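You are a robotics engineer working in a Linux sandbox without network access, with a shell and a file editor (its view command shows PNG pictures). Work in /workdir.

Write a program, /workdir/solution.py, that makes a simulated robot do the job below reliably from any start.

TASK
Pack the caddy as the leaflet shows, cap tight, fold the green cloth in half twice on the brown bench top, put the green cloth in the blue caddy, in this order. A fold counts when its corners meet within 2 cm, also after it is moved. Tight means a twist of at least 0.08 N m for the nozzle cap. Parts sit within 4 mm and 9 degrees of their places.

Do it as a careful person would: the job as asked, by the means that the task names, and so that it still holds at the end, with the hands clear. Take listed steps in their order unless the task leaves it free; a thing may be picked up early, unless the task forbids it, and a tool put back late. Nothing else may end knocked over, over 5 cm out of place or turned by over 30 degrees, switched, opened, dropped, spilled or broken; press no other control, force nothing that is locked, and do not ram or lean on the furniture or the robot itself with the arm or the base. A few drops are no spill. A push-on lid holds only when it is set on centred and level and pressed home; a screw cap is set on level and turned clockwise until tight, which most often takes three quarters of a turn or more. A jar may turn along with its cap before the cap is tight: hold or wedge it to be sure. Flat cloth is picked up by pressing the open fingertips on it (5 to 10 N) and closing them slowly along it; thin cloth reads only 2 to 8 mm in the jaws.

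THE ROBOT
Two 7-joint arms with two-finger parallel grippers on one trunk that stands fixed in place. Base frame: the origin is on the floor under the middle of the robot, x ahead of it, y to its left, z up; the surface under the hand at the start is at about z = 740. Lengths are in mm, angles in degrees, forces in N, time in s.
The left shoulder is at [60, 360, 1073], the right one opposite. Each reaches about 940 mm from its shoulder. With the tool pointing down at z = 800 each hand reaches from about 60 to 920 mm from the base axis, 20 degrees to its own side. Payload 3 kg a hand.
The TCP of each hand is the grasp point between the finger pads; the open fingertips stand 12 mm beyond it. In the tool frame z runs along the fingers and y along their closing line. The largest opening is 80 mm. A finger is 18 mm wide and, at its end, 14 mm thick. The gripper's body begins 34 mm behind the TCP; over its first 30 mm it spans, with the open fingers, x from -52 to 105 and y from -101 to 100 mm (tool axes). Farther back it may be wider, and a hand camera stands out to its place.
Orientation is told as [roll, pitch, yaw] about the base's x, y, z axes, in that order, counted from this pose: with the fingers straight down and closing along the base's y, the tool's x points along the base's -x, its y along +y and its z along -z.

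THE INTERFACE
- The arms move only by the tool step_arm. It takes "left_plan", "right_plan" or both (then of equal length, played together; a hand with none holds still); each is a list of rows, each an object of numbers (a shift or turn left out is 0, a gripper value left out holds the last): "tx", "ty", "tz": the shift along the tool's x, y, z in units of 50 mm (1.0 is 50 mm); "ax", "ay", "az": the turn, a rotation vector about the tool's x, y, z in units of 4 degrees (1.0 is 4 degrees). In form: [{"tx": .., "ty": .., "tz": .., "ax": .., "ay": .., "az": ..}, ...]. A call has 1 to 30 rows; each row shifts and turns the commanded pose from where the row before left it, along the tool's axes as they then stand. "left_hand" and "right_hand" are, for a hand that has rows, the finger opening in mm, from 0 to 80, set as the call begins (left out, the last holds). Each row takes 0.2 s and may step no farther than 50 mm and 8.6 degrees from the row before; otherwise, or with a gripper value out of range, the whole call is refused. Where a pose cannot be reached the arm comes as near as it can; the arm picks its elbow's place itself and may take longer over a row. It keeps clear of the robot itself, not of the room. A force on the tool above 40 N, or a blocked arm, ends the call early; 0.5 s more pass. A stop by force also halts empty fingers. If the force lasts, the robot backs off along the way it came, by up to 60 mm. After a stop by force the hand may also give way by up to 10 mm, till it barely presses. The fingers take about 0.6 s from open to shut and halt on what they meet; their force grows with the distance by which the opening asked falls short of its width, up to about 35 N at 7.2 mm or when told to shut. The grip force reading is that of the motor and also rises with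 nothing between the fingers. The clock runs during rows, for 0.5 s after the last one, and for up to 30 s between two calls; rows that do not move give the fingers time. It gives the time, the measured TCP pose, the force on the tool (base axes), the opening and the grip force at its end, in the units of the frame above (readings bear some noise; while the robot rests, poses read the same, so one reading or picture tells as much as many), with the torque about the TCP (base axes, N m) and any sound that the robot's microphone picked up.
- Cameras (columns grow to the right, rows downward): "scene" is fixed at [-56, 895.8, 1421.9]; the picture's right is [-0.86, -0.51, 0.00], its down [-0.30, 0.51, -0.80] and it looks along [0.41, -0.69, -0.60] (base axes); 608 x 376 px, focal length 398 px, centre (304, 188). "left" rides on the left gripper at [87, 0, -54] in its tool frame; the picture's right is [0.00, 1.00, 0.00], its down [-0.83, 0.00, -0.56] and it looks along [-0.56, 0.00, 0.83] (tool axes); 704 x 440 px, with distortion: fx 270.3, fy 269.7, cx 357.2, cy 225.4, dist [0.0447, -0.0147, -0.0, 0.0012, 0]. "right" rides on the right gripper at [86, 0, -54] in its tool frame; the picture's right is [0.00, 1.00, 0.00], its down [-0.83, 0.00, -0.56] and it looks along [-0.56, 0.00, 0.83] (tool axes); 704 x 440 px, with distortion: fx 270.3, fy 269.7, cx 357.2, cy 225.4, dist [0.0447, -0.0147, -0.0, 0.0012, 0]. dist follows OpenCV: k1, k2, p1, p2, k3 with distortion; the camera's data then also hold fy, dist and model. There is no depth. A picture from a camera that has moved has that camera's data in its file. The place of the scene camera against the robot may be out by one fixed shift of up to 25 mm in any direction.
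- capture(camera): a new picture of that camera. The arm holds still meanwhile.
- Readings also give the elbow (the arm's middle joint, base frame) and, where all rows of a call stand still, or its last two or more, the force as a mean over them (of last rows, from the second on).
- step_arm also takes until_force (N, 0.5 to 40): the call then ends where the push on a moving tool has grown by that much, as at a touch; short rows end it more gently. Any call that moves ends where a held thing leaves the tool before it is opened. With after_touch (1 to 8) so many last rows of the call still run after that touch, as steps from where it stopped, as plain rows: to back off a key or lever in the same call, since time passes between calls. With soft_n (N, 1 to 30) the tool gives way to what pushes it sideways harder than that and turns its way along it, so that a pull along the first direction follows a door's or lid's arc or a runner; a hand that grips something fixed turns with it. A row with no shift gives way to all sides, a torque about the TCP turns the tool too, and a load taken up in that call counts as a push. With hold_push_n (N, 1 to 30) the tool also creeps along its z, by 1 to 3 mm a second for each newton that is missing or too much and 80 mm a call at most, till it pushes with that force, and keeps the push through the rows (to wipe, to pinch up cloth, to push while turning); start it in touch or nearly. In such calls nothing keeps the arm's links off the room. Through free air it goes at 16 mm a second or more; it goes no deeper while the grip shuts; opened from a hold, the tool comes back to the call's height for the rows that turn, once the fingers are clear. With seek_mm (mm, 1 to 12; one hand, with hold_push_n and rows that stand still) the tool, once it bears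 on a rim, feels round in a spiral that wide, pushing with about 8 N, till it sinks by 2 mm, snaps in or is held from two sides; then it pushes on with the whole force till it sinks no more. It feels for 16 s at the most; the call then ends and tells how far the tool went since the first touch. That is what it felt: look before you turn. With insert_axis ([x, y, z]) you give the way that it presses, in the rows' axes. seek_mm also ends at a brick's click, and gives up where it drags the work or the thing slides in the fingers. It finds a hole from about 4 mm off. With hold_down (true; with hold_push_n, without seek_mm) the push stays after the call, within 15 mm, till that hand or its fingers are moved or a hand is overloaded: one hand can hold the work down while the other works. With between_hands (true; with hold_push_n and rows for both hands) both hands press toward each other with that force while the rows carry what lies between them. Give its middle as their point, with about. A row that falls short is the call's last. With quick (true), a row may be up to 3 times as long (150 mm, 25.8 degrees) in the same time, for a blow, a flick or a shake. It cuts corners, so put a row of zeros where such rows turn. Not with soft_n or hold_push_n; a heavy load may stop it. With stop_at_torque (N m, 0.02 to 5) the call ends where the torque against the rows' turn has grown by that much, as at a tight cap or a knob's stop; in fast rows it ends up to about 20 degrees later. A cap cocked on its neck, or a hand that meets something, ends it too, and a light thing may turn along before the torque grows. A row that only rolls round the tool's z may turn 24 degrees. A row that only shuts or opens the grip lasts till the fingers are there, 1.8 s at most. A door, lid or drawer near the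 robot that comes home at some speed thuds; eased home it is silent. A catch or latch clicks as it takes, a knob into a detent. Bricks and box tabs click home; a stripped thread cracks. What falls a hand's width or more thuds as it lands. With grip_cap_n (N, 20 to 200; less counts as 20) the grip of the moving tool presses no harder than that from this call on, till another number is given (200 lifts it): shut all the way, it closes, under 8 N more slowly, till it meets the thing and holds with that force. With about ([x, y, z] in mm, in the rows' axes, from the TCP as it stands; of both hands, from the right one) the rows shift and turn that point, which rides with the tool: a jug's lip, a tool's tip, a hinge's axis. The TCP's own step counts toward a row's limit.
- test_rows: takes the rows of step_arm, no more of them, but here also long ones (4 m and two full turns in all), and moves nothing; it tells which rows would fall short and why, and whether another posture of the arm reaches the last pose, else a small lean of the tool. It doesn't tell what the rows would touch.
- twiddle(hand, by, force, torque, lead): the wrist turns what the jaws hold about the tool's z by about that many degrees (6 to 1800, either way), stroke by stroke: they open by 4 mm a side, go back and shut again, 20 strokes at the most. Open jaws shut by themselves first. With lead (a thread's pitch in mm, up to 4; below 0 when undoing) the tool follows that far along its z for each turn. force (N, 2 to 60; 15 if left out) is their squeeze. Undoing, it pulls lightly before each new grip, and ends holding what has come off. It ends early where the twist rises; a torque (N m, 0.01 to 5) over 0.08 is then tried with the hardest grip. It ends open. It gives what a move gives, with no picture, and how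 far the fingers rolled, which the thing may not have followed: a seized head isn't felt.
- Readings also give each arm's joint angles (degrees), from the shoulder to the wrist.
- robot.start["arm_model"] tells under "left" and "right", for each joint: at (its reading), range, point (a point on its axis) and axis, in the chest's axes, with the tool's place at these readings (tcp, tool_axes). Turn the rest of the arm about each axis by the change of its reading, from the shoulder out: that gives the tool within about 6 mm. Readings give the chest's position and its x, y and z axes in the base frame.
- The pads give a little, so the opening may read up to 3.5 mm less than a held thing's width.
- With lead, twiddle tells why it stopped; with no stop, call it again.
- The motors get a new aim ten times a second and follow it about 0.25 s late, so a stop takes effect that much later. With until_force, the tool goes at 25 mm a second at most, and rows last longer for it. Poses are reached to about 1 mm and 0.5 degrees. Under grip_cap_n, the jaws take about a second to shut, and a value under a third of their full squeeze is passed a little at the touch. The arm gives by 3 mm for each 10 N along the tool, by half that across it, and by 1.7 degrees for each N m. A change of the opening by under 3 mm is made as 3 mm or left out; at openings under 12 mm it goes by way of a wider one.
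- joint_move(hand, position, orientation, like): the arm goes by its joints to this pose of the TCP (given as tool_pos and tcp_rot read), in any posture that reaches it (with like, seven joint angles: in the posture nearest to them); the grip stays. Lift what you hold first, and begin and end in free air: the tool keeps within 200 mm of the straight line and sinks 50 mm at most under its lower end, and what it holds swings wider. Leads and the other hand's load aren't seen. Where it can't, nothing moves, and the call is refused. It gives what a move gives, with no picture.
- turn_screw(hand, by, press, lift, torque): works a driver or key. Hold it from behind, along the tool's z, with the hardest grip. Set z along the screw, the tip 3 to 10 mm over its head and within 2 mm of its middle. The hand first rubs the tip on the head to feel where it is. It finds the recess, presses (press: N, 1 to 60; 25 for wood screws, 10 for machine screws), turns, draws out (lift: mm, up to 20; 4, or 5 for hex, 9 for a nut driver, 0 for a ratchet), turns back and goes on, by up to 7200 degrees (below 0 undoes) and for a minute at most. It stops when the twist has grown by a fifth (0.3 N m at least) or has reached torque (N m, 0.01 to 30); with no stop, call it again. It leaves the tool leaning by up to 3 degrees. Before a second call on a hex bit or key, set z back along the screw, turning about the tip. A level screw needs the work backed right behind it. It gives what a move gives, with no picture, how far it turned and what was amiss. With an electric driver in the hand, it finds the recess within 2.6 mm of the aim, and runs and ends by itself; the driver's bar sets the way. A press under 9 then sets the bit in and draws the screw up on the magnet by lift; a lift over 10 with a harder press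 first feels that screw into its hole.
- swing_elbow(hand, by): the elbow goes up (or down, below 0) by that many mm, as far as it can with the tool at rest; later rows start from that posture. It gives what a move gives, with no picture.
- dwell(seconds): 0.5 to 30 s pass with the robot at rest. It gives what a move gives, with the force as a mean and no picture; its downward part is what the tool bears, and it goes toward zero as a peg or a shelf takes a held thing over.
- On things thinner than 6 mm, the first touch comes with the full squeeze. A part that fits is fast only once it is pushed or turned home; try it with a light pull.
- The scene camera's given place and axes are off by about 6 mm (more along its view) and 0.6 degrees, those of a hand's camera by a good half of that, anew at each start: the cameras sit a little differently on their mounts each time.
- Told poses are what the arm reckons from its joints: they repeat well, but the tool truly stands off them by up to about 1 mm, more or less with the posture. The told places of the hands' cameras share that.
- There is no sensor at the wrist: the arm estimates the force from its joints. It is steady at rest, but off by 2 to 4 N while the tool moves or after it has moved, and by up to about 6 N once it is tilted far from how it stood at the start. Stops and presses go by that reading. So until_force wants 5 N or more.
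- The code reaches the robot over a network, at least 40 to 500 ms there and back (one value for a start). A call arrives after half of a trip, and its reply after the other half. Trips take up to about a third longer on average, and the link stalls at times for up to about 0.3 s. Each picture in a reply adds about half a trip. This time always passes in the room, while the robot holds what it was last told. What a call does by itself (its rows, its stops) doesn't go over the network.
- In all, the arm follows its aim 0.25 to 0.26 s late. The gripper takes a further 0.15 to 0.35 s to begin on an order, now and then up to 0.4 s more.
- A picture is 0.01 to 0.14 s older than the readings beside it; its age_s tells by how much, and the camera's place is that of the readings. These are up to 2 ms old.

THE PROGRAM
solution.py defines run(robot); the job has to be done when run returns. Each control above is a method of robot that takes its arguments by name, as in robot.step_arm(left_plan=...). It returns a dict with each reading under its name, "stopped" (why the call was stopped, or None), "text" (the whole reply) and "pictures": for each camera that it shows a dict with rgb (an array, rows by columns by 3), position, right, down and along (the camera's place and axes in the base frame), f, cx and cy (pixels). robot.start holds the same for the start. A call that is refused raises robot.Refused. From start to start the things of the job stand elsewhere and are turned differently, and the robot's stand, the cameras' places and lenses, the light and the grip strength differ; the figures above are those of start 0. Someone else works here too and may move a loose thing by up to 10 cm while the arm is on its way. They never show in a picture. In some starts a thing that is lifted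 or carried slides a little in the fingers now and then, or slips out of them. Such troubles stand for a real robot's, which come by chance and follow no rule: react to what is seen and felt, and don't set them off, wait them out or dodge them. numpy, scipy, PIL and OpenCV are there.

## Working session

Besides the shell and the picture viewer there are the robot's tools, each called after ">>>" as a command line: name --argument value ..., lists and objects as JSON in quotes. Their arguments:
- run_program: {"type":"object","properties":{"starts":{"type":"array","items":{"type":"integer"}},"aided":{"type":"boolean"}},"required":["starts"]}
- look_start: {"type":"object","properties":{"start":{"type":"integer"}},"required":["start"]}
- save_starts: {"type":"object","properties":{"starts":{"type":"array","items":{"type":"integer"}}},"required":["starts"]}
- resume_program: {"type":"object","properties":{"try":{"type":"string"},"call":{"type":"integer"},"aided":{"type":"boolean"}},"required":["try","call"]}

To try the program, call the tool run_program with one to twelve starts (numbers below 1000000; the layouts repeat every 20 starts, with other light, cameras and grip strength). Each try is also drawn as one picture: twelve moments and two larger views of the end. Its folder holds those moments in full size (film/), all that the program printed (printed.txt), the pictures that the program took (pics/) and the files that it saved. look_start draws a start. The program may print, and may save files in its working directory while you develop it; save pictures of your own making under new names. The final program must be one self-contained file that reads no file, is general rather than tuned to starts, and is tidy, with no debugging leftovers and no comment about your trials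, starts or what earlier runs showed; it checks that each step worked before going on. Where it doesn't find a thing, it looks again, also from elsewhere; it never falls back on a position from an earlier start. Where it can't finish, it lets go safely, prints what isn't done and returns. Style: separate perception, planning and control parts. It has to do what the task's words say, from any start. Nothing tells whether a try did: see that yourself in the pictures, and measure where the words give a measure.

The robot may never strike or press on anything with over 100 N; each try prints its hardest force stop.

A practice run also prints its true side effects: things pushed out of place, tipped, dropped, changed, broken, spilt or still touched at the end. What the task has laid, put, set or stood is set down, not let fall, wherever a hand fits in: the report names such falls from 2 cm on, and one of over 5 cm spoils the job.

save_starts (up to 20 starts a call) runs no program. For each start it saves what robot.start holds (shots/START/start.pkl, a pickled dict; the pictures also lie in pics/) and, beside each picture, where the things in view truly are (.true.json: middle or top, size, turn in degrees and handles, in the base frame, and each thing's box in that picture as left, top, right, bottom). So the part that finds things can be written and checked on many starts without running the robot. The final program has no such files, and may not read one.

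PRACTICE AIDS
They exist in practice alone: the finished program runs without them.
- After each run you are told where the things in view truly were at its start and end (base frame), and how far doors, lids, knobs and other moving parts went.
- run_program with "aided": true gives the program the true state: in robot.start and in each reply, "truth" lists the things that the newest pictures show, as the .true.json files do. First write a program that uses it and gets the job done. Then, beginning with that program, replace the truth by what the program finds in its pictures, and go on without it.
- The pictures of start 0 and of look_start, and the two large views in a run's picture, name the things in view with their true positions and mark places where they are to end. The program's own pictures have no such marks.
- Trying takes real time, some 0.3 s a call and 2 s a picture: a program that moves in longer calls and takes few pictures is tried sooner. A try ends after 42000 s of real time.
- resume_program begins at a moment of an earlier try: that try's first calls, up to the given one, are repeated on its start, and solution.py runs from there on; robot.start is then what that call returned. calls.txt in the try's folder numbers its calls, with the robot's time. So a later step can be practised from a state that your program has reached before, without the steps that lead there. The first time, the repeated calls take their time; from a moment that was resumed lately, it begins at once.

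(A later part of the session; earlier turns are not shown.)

```bash
cd /workdir && cat src/d_two_hands.py
```

```text
SIDE = {"right": -1, "left": 1}
OVERHANG = 29.0
INSETS = (22, 14, 29)
SPREAD = 1.5
FOLD_LEANS = {"right": (45, 57), "left": (45, 34, 25, 15)}
STOW_LEANS = {"right": (30, 24, 18), "left": (45, 50)}
ARMS_APART = 135.0
GENTLE_REACH = 385.0  # nearer to its shoulder than this, an arm cannot press gently

Duet = namedtuple("Duet", "cost routes label")
Figure = namedtuple("Figure", "label options")
Shove = namedtuple("Shove", "cost hand route after")
Option = namedtuple("Option", "cost way")


def neighbours(bench):
    """Points round the room that things on the next bench may take up."""
    x, y, z = np.mgrid[70:600:14, 33:300:14, 0:150:14].reshape(3, -1)
    top = np.where(x < 260, 70, 140)
    shell = (z == top) | ((z < top) & ((y == 33) | (x == 70))) | ((z > 70) & (x == 266))
    return np.c_[x + bench.near, y + bench.left, z + BENCH][shell]


def hem_up(hand, lean):
    """Tool axes for holding an edge that runs along y from its end, with the wrist leaning outward."""
    return tool_axes(90 * SIDE[hand], -lean)


def lift_and_lay(pinch, end, swing):
    """From a pinch on the sheet's middle line: up till both halves hang, turned by the swing, and down toward +y."""
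    half, R = SHEET[1] / 2 + 2, turn(UP, swing) @ pinch.R
    laying = ((-half - 20, half + 22, 0), (20 - half, half - 8, 0), (10 - half / 2, half / 2 + 8, 4), (-27, 47, 8),
              (0, 25, 8), (0, 55, 8), (5, 135, 0))
    return ([aloft(pinch), pinch + UP * 80, pinch, pinch.at_height(BENCH + half + 25)]
            + [Pose(end + (0, y, BENCH + z), turn(X, -lean) @ R) for y, z, lean in laying])


def to_overhang(hand, bench, y, height):
    """Sideways onto cloth that hangs over the near edge, one finger above it and one below.

    The nearer the edge is to the robot, the less the wrist may stand toward it.
    """
    side = SIDE[hand]
    slant = 9 if hand == "left" else np.interp(bench.near, (245, 295, 345), (4, 7.5, 9))
    tool = Pose((bench.near - 36 + 2 * slant, y, BENCH + height),
                turn(UP, side * slant) @ turn(X, -side * 70) @ tool_axes(0))
    above = tool + (0, side * 66, 95)
    return [aloft(above), above, tool + Y * side * 62, tool]


def peel(hand, clamp, lean, steps, spread=0):
    """From the clamp, steps (ahead, up, share of the turn that brings the hem up, share of a yaw that eases it)."""
    ease = 30 * (hand == "right")
    return [Pose(clamp.p + (x, SIDE[hand] * spread * share, z),
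                 turn(UP, ease * yaw) @ blend(clamp.R, hem_up(hand, lean), share)) for x, z, share, yaw in steps]


def wipe_off(tool, onward):
    """With the fingers a little open: lays the hem over, and goes up."""
    end = Pose(tool.p + onward * 50, turn(np.cross(UP, onward), -10) @ tool.R)
    return [end, end + UP * 30, Pose(tool.p + UP * 130, end.R)]


def fold_over(hand, clamp, lean, pull):
    """The strip's near end in an arc to its far end; at first the whole strip is drawn nearer by the pull."""
    steps = ((0, 82, 0, 0), (35, 88, 0.3, 0.7), (95, 110, 1, 1), (175, 160, 1, 0.8), (250, 85, 1, 0.3), (350, 18, 1, 0))
    way = [pose + X * -pull for pose in peel(hand, clamp, lean, steps, SPREAD)]
    return way + wipe_off(way[-1], X)[::2]


def carry_over(hand, clamp, lean, place):
    """The packet lifted till it hangs, and laid toward the robot with this hand's end along a place's y."""
    way = peel(hand, clamp, 45, ((0, 82, 0, 0), (35, 90, 0.3, 0.7), (100, 130, 1, 1), (160, 245, 1, 0.8)))
    laying = ((95, 251), (108, 205), (85, 180), (25, 114), (-30, 56), (-55, 32), (-95, 32), (-100, 64), (-40, 170))
    return way + [place @ Pose((x, 0, z), hem_up(hand, lean)) for x, z in laying]


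def shove_way(press, swing, goal, inside):
    """Fingers pressed on the cloth turn it by the swing, if need be farther inside the bench, and draw it to a goal."""
    stop = Pose(goal + X * np.clip(press.p[0] - goal[0], 0, inside)).at_height(press.p[2]).p
    overshoot = np.clip(swing / 30, -3, 3)
    way = [Pose(press.p + (stop - press.p) * share, turn(UP, (swing + overshoot) * share) @ press.R)
           for share in np.arange(1, 7) / 6]
    end = Pose(goal, turn(UP, swing) @ press.R).at_height(press.p[2])
    return [aloft(press), press + UP * 80, press + UP * 8, *way, end, aloft(end)]


class ClothPlanner:
    """Finds ways for one arm, or for both together, to work on the cloth."""

    def __init__(self, arms, states, scene, bench):
        self.arms, self.states, self.bench, self.caddy = arms, states, bench, scene.poses["caddy"]
        self.obstacles = Obstacles(scene.clouds() + [neighbours(bench)], self.caddy)

    def routes(self, hand, options, opening):
        """For each option, the routes in which the hand and the arm keep off the obstacles."""
        found = self.arms[hand].routes([option.way for option in options], *self.states[hand])
        for option, routes in zip(options, found):
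            poses = (pose for a, b in zip(option.way[1:], option.way[2:]) for pose in a.steps_to(b, 60, 30)) if routes else ()
            cost = option.cost + crowding(self.obstacles.least_gap(hand_shape(opening), poses))
            yield [route._replace(cost=route.cost + cost) for route in routes
                   if cost < np.inf and self.obstacles.arm_gap(route.bones) > 0]

    def duets(self, figures, opening):
        """The best pairs of routes, each from the options of one figure, in which the arms keep apart."""
        routes = {hand: self.routes(hand, [option for figure in figures for option in figure.options[hand]], opening)
                  for hand in HANDS}
        pairs, shape = [], hand_shape(opening)
        for figure in figures:
            rights, lefts = (by_cost(route for _ in figure.options[hand] for route in next(routes[hand]))[:24]
                             for hand in HANDS)
            for right, left in itertools.product(rights, lefts):
                gap = norm(right.bones[:, :, None] - left.bones[:, None], axis=3).min()
                if gap > ARMS_APART:
                    cost = right.cost + left.cost + max(190 - gap, 0) / 2
                    pairs.append(Duet(cost, {"right": right, "left": left}, figure.label))

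        @functools.lru_cache(None)
        def hands_apart(*ways):
            return min(shape.distance(a.inverse() @ b @ shape.points).min() for a, b in zip(*ways))

        def closeness(duet):
            return crowding(hands_apart(*(tuple(route.way) for route in duet.routes.values())) - 4)

        return by_cost(duet._replace(cost=duet.cost + closeness(duet))
                       for duet in by_cost(pairs)[:150] if closeness(duet) < np.inf)

    def first_fold(self, cloth):
        """Both hands pinch the sheet's long middle line; it ends along x, to the left of the free edges."""
        along, figures = unit(cloth.middle_of(1) - cloth.middle_of(-1)), []
        pinches = {hand: cloth.middle_of(SIDE[hand]) - along * SIDE[hand] * 20 + UP * (BENCH + 25) for hand in HANDS}
        span, swing = norm(pinches["left"] - pinches["right"]), -heading(along)
        x = max(self.bench.near + 210, 480)
        for dx, dy in ((20 * (x < 500), 0), (0, 0), (20, 35)):
            crease = vec(x + dx, self.caddy.p[1] + 355 + dy, 0)
            figures.append(Figure(None, {hand: [
                Option(abs(tilt) / 8, lift_and_lay(Pose(pinches[hand], tool_axes(yaw - swing, tilt)),
                                                   crease + X * SIDE[hand] * span / 2, swing))
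                for yaw in (0, 180) for tilt in (0, -15, 15, -28, 28)] for hand in HANDS}))
        return self.duets(figures, 50)

    def second_fold(self, ends, roughly=False):
        """For each pair of y at which the strip's near corners may lie."""
        figures = []
        for pair, pull in itertools.product(ends, (0, 35, 70)[:1 + 2 * (self.bench.near > 320)]):
            figures.append(Figure(pair, {hand: [
                Option(cost + abs(lean - 45) / 5 + pull / 40, way + fold_over(hand, way[-1], lean, pull))
                for cost, way in self.clamps(hand, y, 7, roughly) for lean in FOLD_LEANS[hand]]
                for hand, y in zip(HANDS, pair)}))
        return self.duets(figures, 18)

    def stowing(self, ends, roughly=False):
        """For each pair of y at which the packet's near corners may lie."""
        figures = []
        for pair, shift, rise in itertools.product(ends, (12, 7, 17)[:1 if roughly else 3], (6, 0)[:2 - roughly]):
            place = self.caddy @ Pose(COMPARTMENT + (0, shift - np.mean(pair), rise))
            figures.append(Figure(pair, {hand: [
                Option(cost + k + rise / 6, way + carry_over(hand, way[-1], lean, place @ Pose(Y * way[-1].p[1])))
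                for cost, way in self.clamps(hand, y, 9, roughly) for k, lean in enumerate(STOW_LEANS[hand])]
                for hand, y in zip(HANDS, pair)}))
        return self.duets(figures, 18)

    def clamps(self, hand, y, height, roughly):
        """Ways onto the overhang from its end at this y. Rough planning leaves the other insets to spare."""
        return [Option(abs(inset - INSETS[0]) / 1.2, to_overhang(hand, self.bench, y - SIDE[hand] * inset, height))
                for inset in INSETS[:1 if roughly else None]]

    def edge_places(self):
        """Pairs of y between which the folded cloth could hang over the near edge."""
        return [(left - PACKET[1], left) for left in np.arange(self.caddy.p[1] + 390, self.bench.left - 40, 10)]

    def shoves(self, cloth, swing, goal, presses):
        """Routes, best first, in which one hand turns the cloth by the swing and takes its centre to the goal.

        presses: where the fingers may press, as (cost, pose) from the cloth's centre with x ahead.
        Where no arm can do it all at once, the routes do a part of it.
        """
        frame, inside = Pose(cloth.centre, turn(UP, heading(cloth.ahead))), 55 * (abs(swing) > 30)
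        swings, found = [swing] + [swing - 360 * np.sign(swing)] * int(abs(swing) > 150), []
        parts = [(1, goal, 0), (0.5, (frame.p + goal + X * inside) / 2, 35), (1, frame.p, 25), (0.5, frame.p, 45)]
        for share, end, penalty in parts[:4 if inside else 2]:
            for (hand, arm), angle in itertools.product(self.arms.items(), np.multiply(swings, share)):
                after, options = Pose(end, turn(UP, angle) @ frame.R), []
                for (cost, spot), flip, tilt in itertools.product(presses, (0, 180), (0, -18, 18, -27, 27)):
                    press = frame @ spot @ Pose(UP * (BENCH + 16 + abs(tilt) / 9), tool_axes(flip, tilt))
                    way = shove_way(press, angle, after @ spot.p, inside)
                    places = np.array([pose.p for pose in way])
                    if (norm(flat(places - arm.shoulder), axis=1).min() > GENTLE_REACH
                            and places[:, 0].min() > self.bench.near + 45):
                        options.append(Option(cost + penalty + abs(tilt) / 3, way))
                found += [Shove(route.cost, hand, route, after)
                          for routes in self.routes(hand, options, 78) for route in routes] if options else []
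            if any(shove.cost < 28 for shove in found):
                break
        return by_cost(found)
```

```bash
cd /workdir && cat src/a_geometry.py src/e_control.py src/c_sight.py src/z_run.py
```

```text
"""Pack the caddy as the leaflet shows, fold the green cloth in half twice and lay it in the caddy.

Parts: geometry, models, perception, planning, control, and the job itself.
Lengths are in mm, angles in degrees, places in the base frame.
"""
import contextlib
import copy
import functools
import itertools
from collections import namedtuple

import cv2
import numpy as np
from scipy.spatial import ConvexHull, cKDTree
from scipy.spatial.transform import Rotation

# ======================================================================================
# Geometry
# ======================================================================================

X, Y, UP = np.eye(3)
TOOL_DOWN = np.diag([-1.0, 1.0, -1.0])
norm = np.linalg.norm


def vec(*values):
    return np.array(values, float)


def unit(v):
    return v / np.maximum(norm(v, axis=-1, keepdims=True), 1e-9)


def flat(v):
    return np.asarray(v, float) * [1, 1, 0]


def heading(v):
    return np.degrees(np.arctan2(v[1], v[0]))


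def direction(angle):
    return vec(np.cos(np.radians(angle)), np.sin(np.radians(angle)), 0)


def wrap(angle, period=360):
    return (angle + period / 2) % period - period / 2


def rotation(vector):
    """Matrix of a rotation vector given in degrees."""
    return cv2.Rodrigues(np.radians(np.asarray(vector, float)))[0]


def rotation_vector(matrix):
    return np.degrees(cv2.Rodrigues(matrix)[0].ravel())


def turn(axis, angle):
    return rotation(unit(axis) * angle)


def blend(first, second, share):
    return first @ rotation(rotation_vector(first.T @ second) * share)


def tool_axes(yaw, tilt=0):
    """Fingers down at this yaw; a positive tilt leans the wrist toward the camera's side."""
    return turn(UP, yaw) @ TOOL_DOWN @ turn(Y, -tilt)


class Pose:
    """A place p and axes R (as columns). `a @ b` chains two poses or carries points."""

    def __init__(self, p=(0, 0, 0), R=np.eye(3)):
        self.p, self.R = np.array(p, float), R

    def __matmul__(self, other):
        if isinstance(other, Pose):
            return Pose(self.p + self.R @ other.p, self.R @ other.R)
        return self.p + np.asarray(other, float) @ self.R.T

    def __add__(self, shift):
        return Pose(self.p + shift, self.R)

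    def inverse(self):
        return Pose(-self.p @ self.R, self.R.T)

    def back(self, distance):
        return self + self.R[:, 2] * -distance

    def at_height(self, z):
        return self + UP * (z - self.p[2])

    def toward(self, other, share):
        return Pose(self.p + (other.p - self.p) * share, blend(self.R, other.R, share))

    def steps_to(self, other, length, angle):
        """Poses up to the other one, no more than this length and angle apart."""
        count = max(norm(other.p - self.p) / length, norm(rotation_vector(self.R.T @ other.R)) / angle, 1)
        count = int(np.ceil(count))
        return [self.toward(other, k / count) for k in range(1, count + 1)]

# ======================================================================================
# Control
# ======================================================================================


class Trouble(Exception):
    """A step went wrong; it may be tried again."""


class Slipped(Trouble):
    """The held thing has left the fingers."""


class OutOfReach(Trouble):
    """The arm came only near to a pose."""


class Body:
    """The robot's arms and cameras, driven by poses."""

    def __init__(self, robot):
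        self.robot, self.reading = robot, robot.start
        self.arms = {hand: Arm(robot.start, hand) for hand in HANDS}
        self.mounts = {hand: Pose() for hand in HANDS}
        self.aim = {hand: self.pose(hand) for hand in HANDS}

    def pose(self, hand):
        angles = Rotation.from_euler("xyz", self.reading[hand + "_tcp_rot"], degrees=True)
        return Pose(self.reading[hand + "_tool_pos"], angles.as_matrix() @ TOOL_DOWN)

    def joints(self, hand):
        return np.array(self.reading[hand + "_joint angles"], float)

    def opening(self, hand):
        return self.reading[hand + "_grip_width"]

    def look(self, hand):
        picture = self.robot.capture(camera=hand)["pictures"][hand]
        return View(picture, self.mounts[hand], self.pose(hand), self.opening(hand))

    def call(self, control, hands, **arguments):
        """Uses a control that leaves the hands wherever it ends."""
        try:
            self.reading = getattr(self.robot, control)(**arguments)
        except self.robot.Refused as refusal:
            raise Trouble(f"{control} was refused: {refusal}")
        self.aim.update({hand: self.pose(hand) for hand in hands})

    def rows(self, ways, length, angle):
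        """Equally many rows for each hand, through the poses of its way."""
        here, rows = {hand: self.aim[hand] for hand in ways}, {hand: [] for hand in ways}
        for poses in zip(*ways.values()):
            count = max(len(here[hand].steps_to(pose, length, angle)) for hand, pose in zip(ways, poses))
            for hand, pose in zip(ways, poses):
                stops = [here[hand].toward(pose, k / count) for k in range(count + 1)]
                for step in (a.inverse() @ b for a, b in zip(stops, stops[1:])):
                    numbers = [*step.p / 50, *rotation_vector(step.R) / 4]
                    rows[hand].append(dict(zip(("tx", "ty", "tz", "ax", "ay", "az"), map(float, numbers))))
                here[hand] = pose
        return rows

    def move(self, ways, length=45, angle=8, opening=None, rest=0, **options):
        """Leads the hands through their ways together. True if that ended early at the touch asked for."""
        rows = {hand: plan + [{}] * rest for hand, plan in self.rows(ways, length, angle).items()}
        if opening is not None:
            options.update({hand + "_hand": float(opening) for hand in ways})
        for first in range(0, len(next(iter(rows.values()))), 30):
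            self.call("step_arm", ways, **{hand + "_plan": rows[hand][first:first + 30] for hand in ways}, **options)
            stopped = self.reading["stopped"]
            if stopped and "left the tool" in stopped:
                raise Slipped("the held thing left the fingers")
            if stopped and "until_force" in options and ("as was asked" in stopped or "its limit" in stopped):
                return True
            if stopped:
                raise Trouble(stopped)
            if "out of reach" in self.reading["text"]:
                raise OutOfReach("a pose was out of reach")
        for hand, way in ways.items():
            if "hold_push_n" not in options and norm(self.aim[hand].p - way[-1].p) < 4:
                self.aim[hand] = way[-1]
        return False

    def go(self, hand, *poses, **options):
        return self.move({hand: poses}, **options)

    def exactly(self, hand, pose):
        """The aim under which the hand, which stands a little off its aim, comes to the pose."""
        now, aim = self.pose(hand), self.aim[hand]
        return Pose(pose.p + aim.p - now.p, aim.R @ now.R.T @ pose.R)

    def grip(self, hands, opening, rest=2, **options):
        """Sets the fingers. A jolt as they meet a thing stops the call, so it is given once more."""
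        try:
            self.move({hand: [self.aim[hand]] for hand in hands}, opening=opening, rest=rest, **options)
        except Trouble:
            self.move({hand: [self.aim[hand]] for hand in hands}, opening=opening, rest=rest, **options)

    def withdraw(self, hand, *poses):
        """Goes through the poses into free air, as far as the arm can."""
        for pose in poses:
            with contextlib.suppress(OutOfReach):
                self.go(hand, pose, length=30)

    def enter(self, hand, route):
        """Takes the hand from free air to the first pose of a route, in the route's posture."""
        first = route.way[0]
        if route.by_rows:
            self.go(hand, first)
            return
        self.withdraw(hand, hub(self.aim[hand]))
        angles = Rotation.from_matrix(first.R @ TOOL_DOWN).as_euler("xyz", degrees=True)
        self.call("joint_move", [hand], hand=hand, position=first.p.tolist(), orientation=angles.tolist(),
                  like=route.joints.tolist())

    def enter_any(self, hand, routes):
        """Enters the first of the routes that the robot takes, and gives its index."""
        for k, route in enumerate(routes[:6]):
            try:
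                self.enter(hand, route if k == 0 else route._replace(by_rows=False))
                return k
            except Trouble:
                continue
        raise Trouble("the arm found no way there")

    def reach(self, hand, pose):
        """From free air to another pose in free air."""
        arm, state = self.arms[hand], (self.joints(hand), self.aim[hand])
        routes = arm.routes([[pose]], *state, by_rows_only=True)[0]
        if not routes or routes[0].cost > 3:
            routes = arm.routes([[hub(pose), pose]], *state)[0]
        if len(routes[self.enter_any(hand, routes)].way) > 1:
            self.go(hand, pose)

    def look_from(self, hand, eye, yaw, target):
        self.reach(hand, viewpoint(self.arms[hand], eye, yaw, target))
        return self.look(hand)

    def park(self, hand):
        pose = Pose(PARKING[hand], tool_axes(0))
        if len(self.aim[hand].steps_to(pose, 20, 10)) > 1:
            self.reach(hand, pose)


Bench = namedtuple("Bench", "near left")


def around(mask, distance):
    return cv2.distanceTransform(np.uint8(~mask), cv2.DIST_L2, 5) <= distance


def closed(mask, radius):
    return ~around(~around(mask, radius), radius)


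class TopView:
    """Pictures of the bench redrawn as seen from straight above, one cell a millimetre, x down and y across."""

    ORIGIN, SIZE = vec(130, -420, 0), (960, 1220)

    def __init__(self, views, level=BENCH + 2):
        points = np.stack(np.meshgrid(*map(np.arange, self.SIZE), [level], indexing="ij"), -1)[:, :, 0] + self.ORIGIN
        total, count = 0, 0
        for view in views:
            clear = np.ones(view.rgb.shape[:2], np.uint8)
            for shape, pose in view.blockers:
                for solid in shape.solids:
                    cv2.fillConvexPoly(clear, cv2.convexHull(np.int32(view.pixels(pose @ solid.corners))), 0)
            pixels = view.pixels(points)
            seen = view.within(pixels) & (view.sample(pixels, cv2.erode(clear, np.ones((9, 9)))) > 0)
            total = total + seen[..., None] * view.sample(pixels, np.dstack([view.chroma, view.rgb[..., 1]]))
            count = count + seen
        self.eye, self.seen, self.x = views[0].pose.p, count > 0, points[..., 0]
        self.redness, self.yellowness, self.brightness = np.moveaxis(total / np.maximum(count, 1)[..., None], 2, 0)
        self.greenness = (self.yellowness - self.redness) / 2
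        green = (self.greenness > 0.22) & (self.yellowness > 0.09) & (self.redness < -0.12)
        _, labels, stats, middles = cv2.connectedComponentsWithStats(np.uint8(green))
        areas = stats[:, cv2.CC_STAT_AREA]
        self.green = green & ((areas > 15) & (areas < 8000))[labels]
        self.squares = middles[(areas > 250) & (areas < 2500)]

    def cloth_outline(self, bench):
        """Points round the patch with the most green squares, and which of them lie where the sight ends."""
        checked = closed(self.green, 9)
        stripes = checked & ~around(self.green, 3) & self.seen
        if stripes.sum() < 300:
            raise Trouble("the cloth is not to be seen")
        redness, yellowness, brightness = (np.median(values[stripes])
                                           for values in (self.redness, self.yellowness, self.brightness))
        on_brown = (self.redness < redness + 0.15) & (self.yellowness > yellowness - 0.13)
        over_floor = self.greenness > (yellowness - redness) / 2 - 0.045
        pale = np.where(self.x > bench.near + 3, on_brown, over_floor) & around(self.green, 20) & self.seen
        pale &= self.brightness > 0.5 * brightness
        mask = cv2.morphologyEx(np.uint8(checked | pale), cv2.MORPH_OPEN, np.ones((3, 3))) > 0
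        contour = max(cv2.findContours(np.uint8(closed(mask, 10)), cv2.RETR_EXTERNAL, cv2.CHAIN_APPROX_NONE)[0],
                      key=lambda line: sum(cv2.pointPolygonTest(line, tuple(p), False) > 0 for p in self.squares))
        y, x = contour[:, 0].T
        return np.c_[x, y, 0 * x] + self.ORIGIN, around(~self.seen, 3)[x, y]

    def agrees(self, earlier, place, slack):
        """Whether the green squares round a place lie where they lay in an earlier view."""
        x, y = np.maximum((place - self.ORIGIN)[:2].astype(int) - 150, 0)
        now, before = (mask[x:x + 300, y:y + 300] for mask in (self.green & earlier.seen, around(earlier.green, slack)))
        return now.sum() > 1000 and before[now].mean() > 0.9

    def bench(self, caddy):
        """The x of the brown top's near edge and the y of its left edge."""
        def last_brown(redness, seen):
            profile = np.array([np.percentile(line[shown], 80) if shown.sum() > 60 else np.nan
                                for line, shown in zip(redness, seen)])
            drops = np.nan_to_num(profile[:-6] - profile[6:])
            if drops.max() < 0.07:
                raise Trouble("the bench's edge is not to be seen")
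            return drops.argmax() + 3

        x, y = (caddy.p - self.ORIGIN)[:2].astype(int)
        maps = cv2.GaussianBlur(self.redness, (0, 0), 1.5), ~around(~self.seen, 6) & ~around(self.green, 22)
        edge = x - last_brown(*(values[x::-1, y + 170:y + 600] for values in maps))
        left = y + 400 + last_brown(*(values[edge + 10:x + 350, y + 400:].T for values in maps))
        return Bench(*self.ORIGIN[:2] + (edge, left))


def corner(outline, first, second):
    """The corner of an outline toward two directions, by the sides that meet there."""
    a, b = outline @ first, outline @ second
    tip = np.argmax(a + b)
    sides = [np.append(along[(np.abs(along[tip] - along) < 16) & (np.abs(across[tip] - across - 19) < 14)], along[tip])
             for along, across in ((a, b), (b, a))]
    return first * np.percentile(sides[0], 65) + second * np.percentile(sides[1], 65)


class Cloth:
    """The cloth as a four-cornered patch.

    Its long side runs along `ahead`. corners[end, side]: 1 is the end ahead and the side to the left, -1 the other.
    """

    def __init__(self, top, outline, ahead, bench):
        _, size, angle = cv2.minAreaRect(np.float32(outline[:, :2]))
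        along = max([direction(angle + 90 * k) for k in range(4) if size[k % 2] > max(size) - 55], key=ahead.dot)
        self.top, self.corners = top, {}
        for end, side in itertools.product((-1, 1), repeat=2):
            point = corner(outline, along * end, np.cross(UP, along) * side)
            droop = DROOP * max(bench.near - point[0], 0)
            point = point + flat(point - top.eye) * droop / (top.eye[2] - BENCH)
            self.corners[end, side] = point - X * droop * DROOP / 2
        self.overhang = bench.near - min(point[0] for point in self.corners.values())
        length, width = (sum(key[k] * point for key, point in self.corners.items()) / 2 for k in (0, 1))
        self.centre, self.size = sum(self.corners.values()) / 4, vec(norm(length), norm(width))
        self.ahead = unit(length + np.cross(width, UP))
        self.fullness = cv2.contourArea(np.float32(outline[:, :2])) / self.size.prod()

    def lengths(self):
        return {side: norm(self.corners[1, side] - self.corners[-1, side]) for side in (-1, 1)}

    def unroll(self, end, lengths):
        """An end that hangs down is seen short: its corners are set by the known lengths of the sides."""
        for side, length in lengths.items():
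            other = self.corners[-end, side]
            self.corners[end, side] = other + unit(self.corners[end, side] - other) * length
        self.centre = sum(self.corners.values()) / 4

    def measures(self, size):
        return (np.abs(self.size - size) < 35).all() and 0.82 < self.fullness < 1.15

    def middle_of(self, end):
        return (self.corners[end, -1] + self.corners[end, 1]) / 2

    def heading_at(self, end):
        """The heading of `ahead`, halfway to square with one end."""
        return heading(self.ahead + np.cross(unit(self.corners[end, 1] - self.corners[end, -1]), UP))


def run(robot):
    body, scene = Body(robot), Scene()
    packer, folder = Packer(body, scene), Folder(body, scene)
    if not packer.run():
        print("Not done: packing the caddy (" + ", ".join(packer.undone()) + "), folding the cloth, stowing it.")
    elif not folder.run():
        print("Not done:", "folding the cloth, stowing it." if folder.folds < 2 else "stowing the cloth.")
    else:
        print("Done.")
    for hand in HANDS:
        with contextlib.suppress(Trouble):
            body.park(hand)
```

```bash
cd /workdir && cat src/f_packing.py; cat mk.sh dev/log.py dev/xc.py dev/x20.py dev/x21.py dev/cl.sh dev/lg.sh
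```

```text
# ======================================================================================
# The job: packing
# ======================================================================================

HAND = "right"
TIGHT = 0.14
OVERVIEWS = ((500, -150), (400, -50), (620, -250), (550, 50), (450, -350))
SURVEY = (((-110, -170, 320), 0, (-50, -170, 20)), ((-20, 20, 320), -45, (60, -120, 20)),
          ((170, -170, 330), 90, (170, -170, 20)), ((20, -380, 300), 80, (50, -200, 20)))
SECOND_SURVEY = (((-80, 120, 340), 0, (0, 120, 0)), ((150, 60, 340), 45, (200, 100, 0)),
                 ((-60, -330, 320), 0, (30, -330, 0)), ((200, -330, 330), 90, (230, -280, 0)))
SPOTS = ((0, 0), (55, 0), (-55, 0), (0, 45), (0, -45))
CORNER_SPOTS = ((85, 70), (-85, 70), (0, 75), (85, 0), (-85, 0))
SOCKET_DEPTH = INSERT_TOP - FLOOR
PECKS = [(0, 0)] + sorted(itertools.product(np.arange(-4, 5) * 1.6, (0, 1.4, -1.4)), key=lambda p: np.hypot(p[0], 3 * p[1]))


class Packer:
    """Puts the parts into the caddy in the leaflet's order, and screws the cap tight."""

    def __init__(self, body, scene):
        self.body, self.scene = body, scene
        self.held, self.tight, self.failed = None, False, []

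    def undone(self):
        return [name for name in PARTS if not self.scene.seated(name) or (name == "cap" and not self.tight)]

    def overview(self):
        for x, y in OVERVIEWS:
            view = self.body.look_from(HAND, vec(x, y, 1230), 0, vec(x - 70, y, BENCH))
            caddy, quality = find_caddy(view)
            if quality > 0.6:
                return view, caddy
        raise Trouble("the caddy is not to be seen")

    def survey(self):
        """Looks at the caddy and the bench beside it from several sides, and finds what stands there."""
        body, scene = self.body, self.scene
        body.grip([HAND], 80, rest=0)
        view, caddy = self.overview()
        views = [view]
        for stations in (SURVEY, SECOND_SURVEY):
            views += [body.look_from(HAND, caddy.p + eye, yaw, caddy.p + target) for eye, yaw, target in stations]
            mount, seen, quality = calibrate(views, caddy, scene.bodies("caddy", "leaflet"))
            if quality < 0.45:
                raise Trouble("the caddy is not where it was")
            body.mounts[HAND], scene.poses["caddy"] = mount, seen
            finder = Finder(scene, [view.mounted(body.mounts[HAND]) for view in views])
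            finder.fixture("rack")
            missing = [name for name in ("leaflet", *PARTS)
                       if not (finder.part if name in PARTS else finder.fixture)(name)]
            if not missing:
                scene.clutter = finder.clutter()
                self.tight &= scene.seated("cap")
                return
        raise Trouble(f"the {missing[0]} is not to be seen")

    def planner(self, name, *without):
        body, obstacles = self.body, Obstacles(self.scene.clouds(name, *without), self.scene.poses["caddy"])
        return PartPlanner(body.arms[HAND], body.joints(HAND), body.aim[HAND], obstacles, PARTS[name], self.failed)

    def spots(self, offsets):
        return [self.scene.poses["caddy"] @ (COMPARTMENT + (x, y, 0)) for x, y in offsets]

    def sight(self, name, frame):
        """The part's frame as the hand's camera sees it now; it must be about where it was."""
        scene, part = self.scene, PARTS[name]
        scene.poses[name], view = frame, self.body.look(HAND)
        seen, quality = best_fit(scene.refit(name, view, reaches=reaches) for reaches in ((4, 3, 2), (10, 6, 3, 2)))
        if quality < 0.5:
            others = [scene.refit(name, view, shift, (8, 5, 3, 2)) for shift in grid((-10, 11), (-10, 11), 5)]
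            seen, quality = best_fit([(seen, quality)] + [(pose, merit - 0.1) for pose, merit in others])
        if quality < 0.35 or norm(seen @ part.middle - frame @ part.middle) > 12:
            raise Trouble(f"the {name} is not where it was")
        scene.poses[name] = seen
        return seen

    def take(self, name, transfers):
        """Picks the part up by the best transfer that the arm enters, and gives that transfer."""
        body = self.body
        if not transfers:
            raise Trouble(f"the hand finds no way to take the {name}")
        transfer = transfers[body.enter_any(HAND, [transfer.route for transfer in transfers])]
        grasp, pick = transfer.grasp, transfer.pick
        body.go(HAND, *way_in(pick.tool)[:2], opening=pick.opening, length=30)
        frame = self.sight(name, pick.frame)
        self.failed.append(pick.tool)
        touched = body.go(HAND, (frame @ grasp.pose).back(35), length=6, until_force=12)
        if not touched:
            frame = self.sight(name, frame)
            tool = body.exactly(HAND, frame @ grasp.pose)
            touched = body.go(HAND, tool.back(28), tool, length=6, until_force=12)
        if touched:
            raise Trouble(f"the hand met something on its way to the {name}")
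        body.grip([HAND], 0, rest=3)
        if not grasp.width - 6 < body.opening(HAND) < grasp.width + 3:
            body.grip([HAND], pick.opening)
            raise Trouble(f"the fingers did not close on the {name}")
        del self.scene.poses[name]
        self.held = name, pick._replace(frame=frame), grasp
        body.go(HAND, tool + UP * 30, length=8)
        body.go(HAND, aloft(tool, load_of(PARTS[name], grasp)), length=25)
        self.failed.pop()
        return transfer

    def watch_grasp(self, earlier):
        """Sees how the held part sits in the fingers; gives the picture and the grasp."""
        view, (name, origin, grasp) = self.body.look(HAND), self.held
        if self.body.opening(HAND) < grasp.width / 2:
            raise Slipped(f"the {name} has left the fingers")
        grasp = refine_grasp(view, PARTS[name], grasp, earlier)
        self.held = name, origin, grasp
        return view.among([(PARTS[name].shape, view.tool @ grasp.pose.inverse())]), grasp

    def bring(self, place):
        """Carries the held part over a place; gives a picture from there and the grasp."""
        start, (name, _, grasp) = self.body.aim[HAND], self.held
        self.body.go(HAND, aloft(place.tool, load_of(PARTS[name], grasp)) + UP * 10, length=35)
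        return self.watch_grasp(start)

    def follow_caddy(self, view):
        """Sights the caddy, if enough of it is in the picture; it must be about where it was."""
        if match_edges(view.among(self.scene.bodies("caddy")), CADDY, self.scene.poses["caddy"], 2).weights.sum() > 120:
            seen, quality = self.scene.refit("caddy", view)
            if quality < 0.45:
                raise Trouble("the caddy is not where it was")
            self.scene.shift_caddy(seen)

    def let_go(self, name, frame, opening):
        """Leaves the part in this frame and takes the hand away; gives a picture taken on the way."""
        body = self.body
        body.grip([HAND], opening)
        self.held, self.scene.poses[name], tool = None, frame, body.aim[HAND]
        if name == "cap" and self.cap_on_neck():
            # The ribbed cap can cling to a pad; rocking the open hand sheds it.
            body.go(HAND, tool @ Pose(R=turn(Y, 28 if tool.R[2, 0] < 0.25 else -28)), tool, angle=5)
        out = way_out(tool)
        body.go(HAND, out[0], length=12)
        view = body.look(HAND)
        body.withdraw(HAND, *out[1:])
        return view

    def set_down(self, place, in_caddy=False):
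        view, grasp = self.bring(place)
        if in_caddy:
            self.follow_caddy(view)
        tool = place.frame @ grasp.pose
        self.body.go(HAND, tool + UP * 30, length=25)
        self.body.go(HAND, tool + UP * 5, length=4, until_force=6)
        self.body.go(HAND, tool + UP * -1, length=1.5, until_force=6)
        self.let_go(self.held[0], place.frame, place.opening)

    def set_aside(self, name, transfers):
        self.set_down(self.take(name, transfers).place, in_caddy=True)

    def aim_at(self, name, place, height):
        """Holds the part at this height over its seat, and gives its frame and the tool's pose at the seat."""
        twin = self.scene.seat(name).inverse() @ place.frame
        view, grasp = self.bring(place)
        self.follow_caddy(view)
        self.body.go(HAND, self.scene.seat(name) @ twin @ grasp.pose + UP * height, length=25)
        view, grasp = self.watch_grasp(view.tool)
        self.follow_caddy(view)
        return self.scene.seat(name) @ twin, self.scene.seat(name) @ twin @ grasp.pose

    def push_in(self, tool, depth):
        """Lowers the held part into a hole of this depth; where it meets the rim, it feels for the hole."""
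        body = self.body
        body.go(HAND, body.exactly(HAND, tool + UP * (depth + 5)), length=8)
        centre, closing = body.exactly(HAND, tool), tool.R[:, 1]
        for k, (across, along) in enumerate(PECKS):
            aim = centre + np.cross(closing, UP) * across + closing * along
            if k:
                body.go(HAND, body.aim[HAND].at_height(aim.p[2] + depth + 4), aim + UP * (depth + 4), length=6)
            touched = body.go(HAND, aim + UP * (depth + 3), aim + UP * (depth - 8), length=1.5, until_force=6)
            if touched and k == 0:
                body.call("step_arm", [HAND], **{HAND + "_plan": [{}] * 3}, hold_push_n=8, seek_mm=4,
                          insert_axis=(tool.R.T @ -UP).tolist())
                aim = body.aim[HAND].at_height(aim.p[2])
            if body.pose(HAND).p[2] - tool.p[2] < depth - 6:
                if body.pose(HAND).p[2] - tool.p[2] > 1.5:
                    body.go(HAND, aim + UP * 0.3, length=2.5, until_force=8)
                if body.pose(HAND).p[2] - tool.p[2] < depth - 10:
                    return
        raise Trouble(f"the {self.held[0]} does not go in")

    def insert(self, name, transfers):
        place = self.take(name, transfers).place
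        frame, tool = self.aim_at(name, place, SOCKET_DEPTH + 26)
        self.push_in(tool, SOCKET_DEPTH)
        self.check_seat(name, self.let_go(name, frame, place.opening))

    def check_seat(self, name, view):
        if self.scene.refit(name, view, spread=(1, 1, 0.7, 1, 1, 2))[1] < 0.4:
            raise Trouble(f"the {name} does not show in its seat")

    def cap_on_neck(self):
        return norm(self.scene.poses["cap"].p - self.scene.seat("cap").p) < CAP_LOOSE + 4

    def set_on(self, name, transfers):
        """Sets the cap on the bottle's neck."""
        body, place, neck = self.body, self.take(name, transfers).place, BOTTLE.height - CAP_SEAT
        frame, tool = self.aim_at(name, place, neck + 15)
        body.go(HAND, body.exactly(HAND, tool + UP * (neck + 4)), length=6)
        if not body.go(HAND, body.exactly(HAND, tool + UP * -2), length=1.2, until_force=5):
            raise Trouble("the cap did not meet the bottle")
        self.check_seat(name, self.let_go(name, frame + UP * CAP_LOOSE, place.opening))

    def tighten(self):
        """Takes the cap from above, and turns it till it is tight and down on the neck."""
        body, scene = self.body, self.scene
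        tool = Pose(scene.poses["cap"].p + UP * 15, tool_axes(0))
        body.reach(HAND, hub(tool))
        body.go(HAND, tool.back(STAND_OFF), opening=44, length=30)
        cap = self.sight("cap", scene.poses["cap"])
        tool = body.exactly(HAND, tool + flat(cap.p - tool.p))
        if body.go(HAND, tool.back(35), tool, length=6, until_force=12):
            raise Trouble("the hand met something on its way to the cap")
        body.call("twiddle", [HAND], hand=HAND, by=1040, force=15, torque=TIGHT, lead=3)
        self.tight = "rose to the torque" in body.reading["text"]
        self.check_seat("cap", self.let_go("cap", scene.seat("cap"), 46))

    def boxed_in(self, name, *without):
        planner, rest = self.planner(name, *without), self.scene.poses[name]
        return not planner.picks(rest) and not planner.makeshift_picks(rest)

    def bottle_would_bar_cap(self):
        scene, bottle = self.scene, self.scene.poses["bottle"]
        scene.poses["bottle"] = scene.seat("bottle")
        barred = self.boxed_in("cap")
        scene.poses["bottle"] = bottle
        return barred

    def make_room(self, name):
        """Sets aside a loose part that stands in the way of the hand."""
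        scene, loose = self.scene, [other for other in self.undone() if other != name]
        blockers = [other for other in loose if not self.boxed_in(name, other)]
        for pair in itertools.combinations(loose, 2):
            blockers = blockers or (() if self.boxed_in(name, *pair) else pair)
        for other in blockers:
            transfers = self.planner(other).aside(scene.poses[other], self.spots(CORNER_SPOTS), scene.seat(other))
            if transfers:
                return self.set_aside(other, transfers)
        raise Trouble(f"the hand finds no way to take the {name}")

    def step(self, name):
        """Does the next thing that is needed to get the part into its seat."""
        if name == "cap" and self.cap_on_neck():
            return self.tighten()
        early = name == "bottle" and self.bottle_would_bar_cap()
        name = "cap" if early else name
        if self.boxed_in(name):
            return self.make_room(name)
        planner, rest, goal = self.planner(name), self.scene.poses[name], self.scene.seat(name)
        transfers = [] if early else planner.direct(rest, goal)
        if not transfers or transfers[0].cost > 30:
            others = planner.aside(rest, self.spots(SPOTS), goal)
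            if others and (not transfers or others[0].cost + 15 < transfers[0].cost):
                return self.set_aside(name, others)
        (self.set_on if name == "cap" else self.insert)(name, transfers)

    def recover(self, trouble):
        """Puts back what is still held, and takes the hand into free air."""
        body = self.body
        if self.held and not isinstance(trouble, Slipped) and body.opening(HAND) > 2:
            with contextlib.suppress(Trouble):
                name, origin, grasp = self.held
                body.withdraw(HAND, aloft(body.aim[HAND], load_of(PARTS[name], grasp)))
                if self.scene.freedom(name, origin.frame) is SLOTTED:
                    tool = origin.frame @ self.bring(origin)[1].pose
                    body.go(HAND, tool + UP * 50, length=25)
                    self.push_in(tool, RACK_TOP - RACK_FLOOR)
                    self.let_go(name, origin.frame, origin.opening)
                else:
                    self.set_down(origin)
        if self.held:
            self.held = None
            body.grip([HAND], min(body.opening(HAND) + 12, 80))
        if aloft(body.aim[HAND]).p[2] > body.aim[HAND].p[2]:
            body.withdraw(HAND, *way_out(body.aim[HAND]))

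    def run(self):
        """True once a survey shows every part in its seat."""
        self.body.park("left")
        for _ in range(8):
            try:
                self.survey()
                if not self.undone():
                    return True
                for _ in range(14):
                    if self.undone():
                        self.step(self.undone()[0])
            except Trouble as trouble:
                print("Packing:", trouble)
                with contextlib.suppress(Trouble):
                    self.recover(trouble)
        return False
#!/bin/bash
# mk.sh [dev files...]: build solution.py
cd /workdir; (cat src/[a-z]_*.py; for f in "$@"; do cat dev/$f.py; done) > solution.py; python3 -m py_compile solution.py


# ---------------- dev: logging
import os,re,time,pickle,builtins,traceback,sys
np.set_printoptions(precision=1,suppress=True,linewidth=220)
_log=open('log.txt','a',buffering=1); T0=time.time()
def log(*a): builtins.print(*a,file=_log)
def start_no():
    m=re.search(r'start(\d+)',os.getcwd()); return int(m.group(1)) if m else -1
def where(): return '>'.join(f.name for f in traceback.extract_stack() if f.filename==__file__ and f.name not in ('where','run','wrapped','call','move','go','__call__','<lambda>','traced','_run'))
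def ps(T): return '%s/%s'%(np.round(T.p,1),np.round([heading(T.R[:,0]) if T.R[2,2]>.7 else heading(T.R[:,2]),np.degrees(np.arccos(np.clip(T.R[2,2],-1,1)))],1)) if T is not None else 'None'
class Spy:
    def __init__(s,r): s.r=r; s.start=dict(r.start); s.start.setdefault('arm_model',pickle.load(open('/workdir/shots/0/start.pkl','rb'))['arm_model']); s.Refused=r.Refused; s.n=0; s.k=0; s.last=r.start; s.truth=r.start.get('truth'); globals()['SPY']=s
    def __getattr__(s,name):
        def wrapped(**kw):
            try: r=getattr(s.r,name)(**kw)
            except s.r.Refused as e: log('   REFUSED',name,e); raise
            s.n+=1; s.truth=r.get('truth',s.truth)
            if name=='capture':
                cam=kw['camera']; pic=dict(r['pictures'][cam]); pic['rgb']=cv2.imencode('.png',pic['rgb'])[1]
                pickle.dump(dict(pic=pic,cam=cam,where=where(),truth=s.truth,name=globals().get('NOW'),reading={k:v for k,v in s.last.items() if k not in('pictures','truth')},mount=[(m.p,m.R) for m in [BODY.mounts.get(cam,Pose())]][0],scene={k:(v.p,v.R) for k,v in SCENE.poses.items()}),open('v%03d.pkl'%s.k,'wb'))
                log('   #%d pic v%03d'%(s.n,s.k),where()); s.k+=1; return r
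            s.last=r; hs=[h for h in HANDS if h+'_plan' in kw or kw.get('hand')==h]
            ex=[l for l in r['text'].split('\n') if l and not re.match(r'(left_|right_|time|chest|left joints|right joints|stops so far|stopped: None)',l)]
            log('   #%d %s t%.0f(%d)'%(s.n,name[:5],r['time'],time.time()-T0),where().split('>')[-1],{k:v for k,v in kw.items() if k in('until_force','hold_push_n','seek_mm')} or '',*['%s %s %s F%s w%s q%s'%(h[0],r[h+'_tool_pos'],r[h+'_tcp_rot'],r[h+'_ft_force'],r[h+'_grip_width'],np.round(r[h+'_joint angles']).astype(int).tolist()) for h in hs],ex or '')
            return r
        return wrapped
def trace(owner,name,show=None,before=None):
    f=owner[name] if isinstance(owner,dict) else getattr(owner,name)
    def traced(*a,**k):
        if before: before(*a,**k)
        t=time.process_time()
        try: r=f(*a,**k)
        except Exception as e: log('!!',name,type(e).__name__,e); raise
        if show: log(name,show(r,*a,**k),'[%.1fs]'%(time.process_time()-t))
        return r
    if isinstance(owner,dict): owner[name]=traced
    else: setattr(owner,name,traced)
TN={'bottle':'square bottle','cap':'nozzle cap','brush':'round brush','pencil':'flat pencil','first pad':'clamp pad','second pad':'clamp pad','caddy':'blue caddy','leaflet':'leaflet'}
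def tru(name,pose):
    if not SPY.truth or name not in TN or pose is None: return ''
    c=pose@(PARTS[name].middle if name in PARTS else UP*21); ts=[t for t in SPY.truth if t['name']==TN[name] and 'centre' in t]
    if not ts: return 'unseen'
    t=min(ts,key=lambda t:norm(c-t['centre'])); return 'err %s true %s yaw %s tilt %s'%(c-t['centre'],t['centre'],t['yaw'],t['tilt'])
dd=lambda T:'(%d,%d)'%(wrap(heading(T.R[:,1])-90),round(np.degrees(np.arctan2(-T.R[2,0],-T.R[2,2]))))
def show_plan(r,*a,**k): return 'NONE' if not r else 'n%d c%.0f w%.0f/%d %s %s rows %s'%(len(r),r[0].cost,r[0].grasp.width,r[0].pick.opening,dd(r[0].pick.tool),dd(r[0].place.tool),r[0].route.by_rows)
G=globals()
trace(PartPlanner,'direct',show_plan); trace(PartPlanner,'aside',show_plan)
trace(Scene,'refit',lambda r,s,n,*a,**k:'%s %s q%.2f %s'%(n,ps(r[0]),r[1],tru(n,r[0])))
trace(G,'refine_grasp',lambda r,v,p,g,e:'d %s %s'%((r.pose.inverse()@g.pose).p,tru(NOW,v.tool@r.pose.inverse())))
trace(G,'calibrate',lambda r,*a:'%s %s %s q%.2f'%(r[0].p,np.round(rotation_vector(r[0].R),2).tolist(),ps(r[1]),r[2]))
trace(Packer,'take',None,lambda s,n,t:(G.update(NOW=n),log('== TAKE',n)))
trace(Finder,'enter',lambda r,s,n,p,q,least=0:'%s %s q%.2f %s'%(n,ps(p),q,tru(n,p) if n in PARTS else ''))
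trace(Packer,'recover',None,lambda s,t:log('== RECOVER',t))
trace(Body,'__init__',None,lambda s,r:G.update(BODY=s)); trace(Scene,'__init__',None,lambda s:G.update(SCENE=s))
_run=run
def run(robot):
    try: _run(Spy(robot))
    except Exception: log(traceback.format_exc()); builtins.print('CRASH',traceback.format_exc()[-200:])
def restore(run,k,body,scene):
    d=pickle.load(open('/workdir/runs/%s/v%03d.pkl'%(run,k),'rb')); body.mounts[d['cam']]=Pose(*d['mount']); scene.poses.update({n:Pose(*v) for n,v in d['scene'].items()})
def truths(*names): log('TRUTH',[(t['name'],t.get('centre'),t.get('yaw'),t.get('tilt')) for t in SPY.truth or [] if any(n in t['name'] for n in names)])

# ---------------- dev: cloth only
def own():
    t=[t for t in SPY.truth or [] if t['name']=='green cloth']
    return np.array(t[0]['own_corners']) if t else None
def spr(c): return round(norm(c[:,None]-c[None],axis=2).max(),1)
def show_cloth(c,F):
    o=own(); 
    if o is None: return 'size %s'%c.size
    e=[(p-o[norm(flat(o)-p,axis=1).argmin()])[:2].round().astype(int).tolist() for p in c.corners.values() if norm(flat(o)-p,axis=1).min()<30]
    s='size %s full %.2f centre %s head %.1f err %s own %s'%(c.size,c.fullness,c.centre[:2],heading(c.ahead),e,o.round().astype(int).tolist())
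    if c.measures(STRIP): s+=' FOLD1 %s'%[(o[i]-o[j])[:2].round().astype(int).tolist() for i in range(4) for j in range(4) if norm(o[i]-o[j])<100 and o[i,2]>o[j,2]]
    if c.measures(PACKET): i=np.argsort(o[:,2]); s+=' SPREAD %s %s'%(spr(o),(o[i]-o[i[0]])[1:].round().astype(int).tolist())
    return s
def sd(d,k): return 'NONE' if not d else 'c%.0f n%d %s '%(d[0].cost,len(d),np.round(d[0].label) if d[0].label else '')+' '.join('%s%.0f%s%s'%(h[0],r.cost,dd(r.way[k]),r.way[k].p.round().astype(int)) for h,r in d[0].routes.items())
trace(Folder,'find_cloth',show_cloth)
trace(Folder,'prepare',lambda r,F:'%s err %s'%(F.bench,np.array(F.bench)-F.scene.poses['caddy'].p[:2]-(-175,645)))
trace(Folder,'far_corners',lambda r,F:'%s own %s'%(r,own().round().astype(int).tolist()))
trace(Folder,'clamp',lambda r,F,c,d:'w %s own %s'%([F.body.opening(h) for h in HANDS],own().round().astype(int).tolist()))
trace(ClothPlanner,'first_fold',lambda r,*a,**k:sd(r,2)); trace(ClothPlanner,'second_fold',lambda r,*a,**k:sd(r,9)); trace(ClothPlanner,'stowing',lambda r,*a,**k:sd(r,13))
trace(ClothPlanner,'shoves',lambda s,*a:'NONE' if not s else 'c%.0f %s %s->%s to %s %.0f'%(s[0].cost,s[0].hand,dd(s[0].route.way[1]),dd(s[0].route.way[-1]),s[0].after.p.round(),heading(s[0].after.R[:,0])))
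trace(Folder,'recover',None,lambda s:log('== RECOVER'))
def _run(robot):
    body,scene=Body(robot),Scene(); P=Packer(body,scene); body.park('left'); view,caddy=P.overview()
    views=[view]+[body.look_from(HAND,caddy.p+e,y,caddy.p+t) for e,y,t in SURVEY[:2]]
    body.mounts[HAND],scene.poses['caddy'],q=calibrate(views,caddy)
    for k in PARTS: scene.poses[k]=scene.seat(k)
    F=Folder(body,scene)
    rec=F.recover
    def stop():
        rec(); G['NT']=G.get('NT',0)+1
        if NT>=2: raise SystemExit
    F.recover=stop
    try: print('RESULT',F.run(),spr(own()))
    except SystemExit: print('gave up')
# fold-2 release variants
V=start_no()//20%4; LEAN=(45,57,57)[start_no()//80%3]
FOLD_LEANS={'right':(LEAN,),'left':(LEAN,)}
def st(tag,b):
    o=own(); i=np.argsort(o[:,2]) if tag!='end' else G['IDX']; G['IDX']=G.get('IDX',i); i=IDX
    log('ST',tag,'tcp',(b.pose('right').p-o[i[0]]).round().astype(int).tolist(),'L1',o[i[0]].round().astype(int).tolist(),(o[i[1:]]-o[i[0]]).round().astype(int).tolist(),spr(o))
def let_go(s,on):
    b=s.body; log('ST variant',V,LEAN); b.look('right'); st('land',b); a=dict(b.aim); ax=np.cross(UP,on)
    def mv(tag,x,z,t=0,**k): b.move({h:[Pose(a[h].p+on*x+UP*z,turn(ax,-t)@a[h].R)] for h in HANDS},length=12,**k); st(tag,b)
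    if V==0: b.grip(HANDS,18,rest=1); st('open',b); mv('w1',25,0,5); mv('w2',50,0,10); mv('up',50,30,10)
    if V==1: b.grip(HANDS,18,rest=1); st('open',b); mv('w1',12,10,5); mv('w2',45,16,10); mv('up',50,40,10)
    if V==2: mv('turn',0,0,-13); b.grip(HANDS,64,rest=2); st('open',b); mv('up',0,40,-13)
    if V==3: mv('turn',0,0,-13); b.grip(HANDS,24,rest=1); st('open',b); mv('w1',12,6,-13); b.grip(HANDS,60,rest=1); st('open',b); mv('w2',40,22,-13)
    b.move({h:[Pose(a[h].p+UP*130,a[h].R)] for h in HANDS},length=25); st('end',b); b.look('right')
    raise SystemExit
Folder.let_go=let_go
#!/bin/bash
# cl.sh RUN pattern : cloth log
for d in /workdir/runs/$1*; do echo "-- ${d##*/}"; grep -E "^(${2:-find_cloth|first_fold|second_fold|stowing|shoves|far_corners|!!|== REC|clamp|   REFUSED})" $d/log.txt | sed -E 's/np.float64//g; s/array//g; s/ +/ /g; s/, /,/g; s/\[[0-9.]+s\]//; s/\. / /g; s/\.\]/]/g' | sed -E "${3:-}" | cut -c1-${W:-260}; done
#!/bin/bash
# lg.sh run pattern-from count : compact log
grep -v ' pic v' /workdir/runs/$1/log.txt | egrep -v "${4:-  #.* (reach|enter|withdraw|grip|overview) }" | sed -E 's/\[[0-9.]+s\]//; s/ +/ /g; s/np.float64//g; s/ q\[[-0-9, ]*\]//; s/stopped in row [0-9]* \(right hand\): //; s/\(the readings are from after the stop\); the commanded pose is now the measured one//' | grep -A${3:-30} -m1 -- "$2" | cut -c1-${W:-200}
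```

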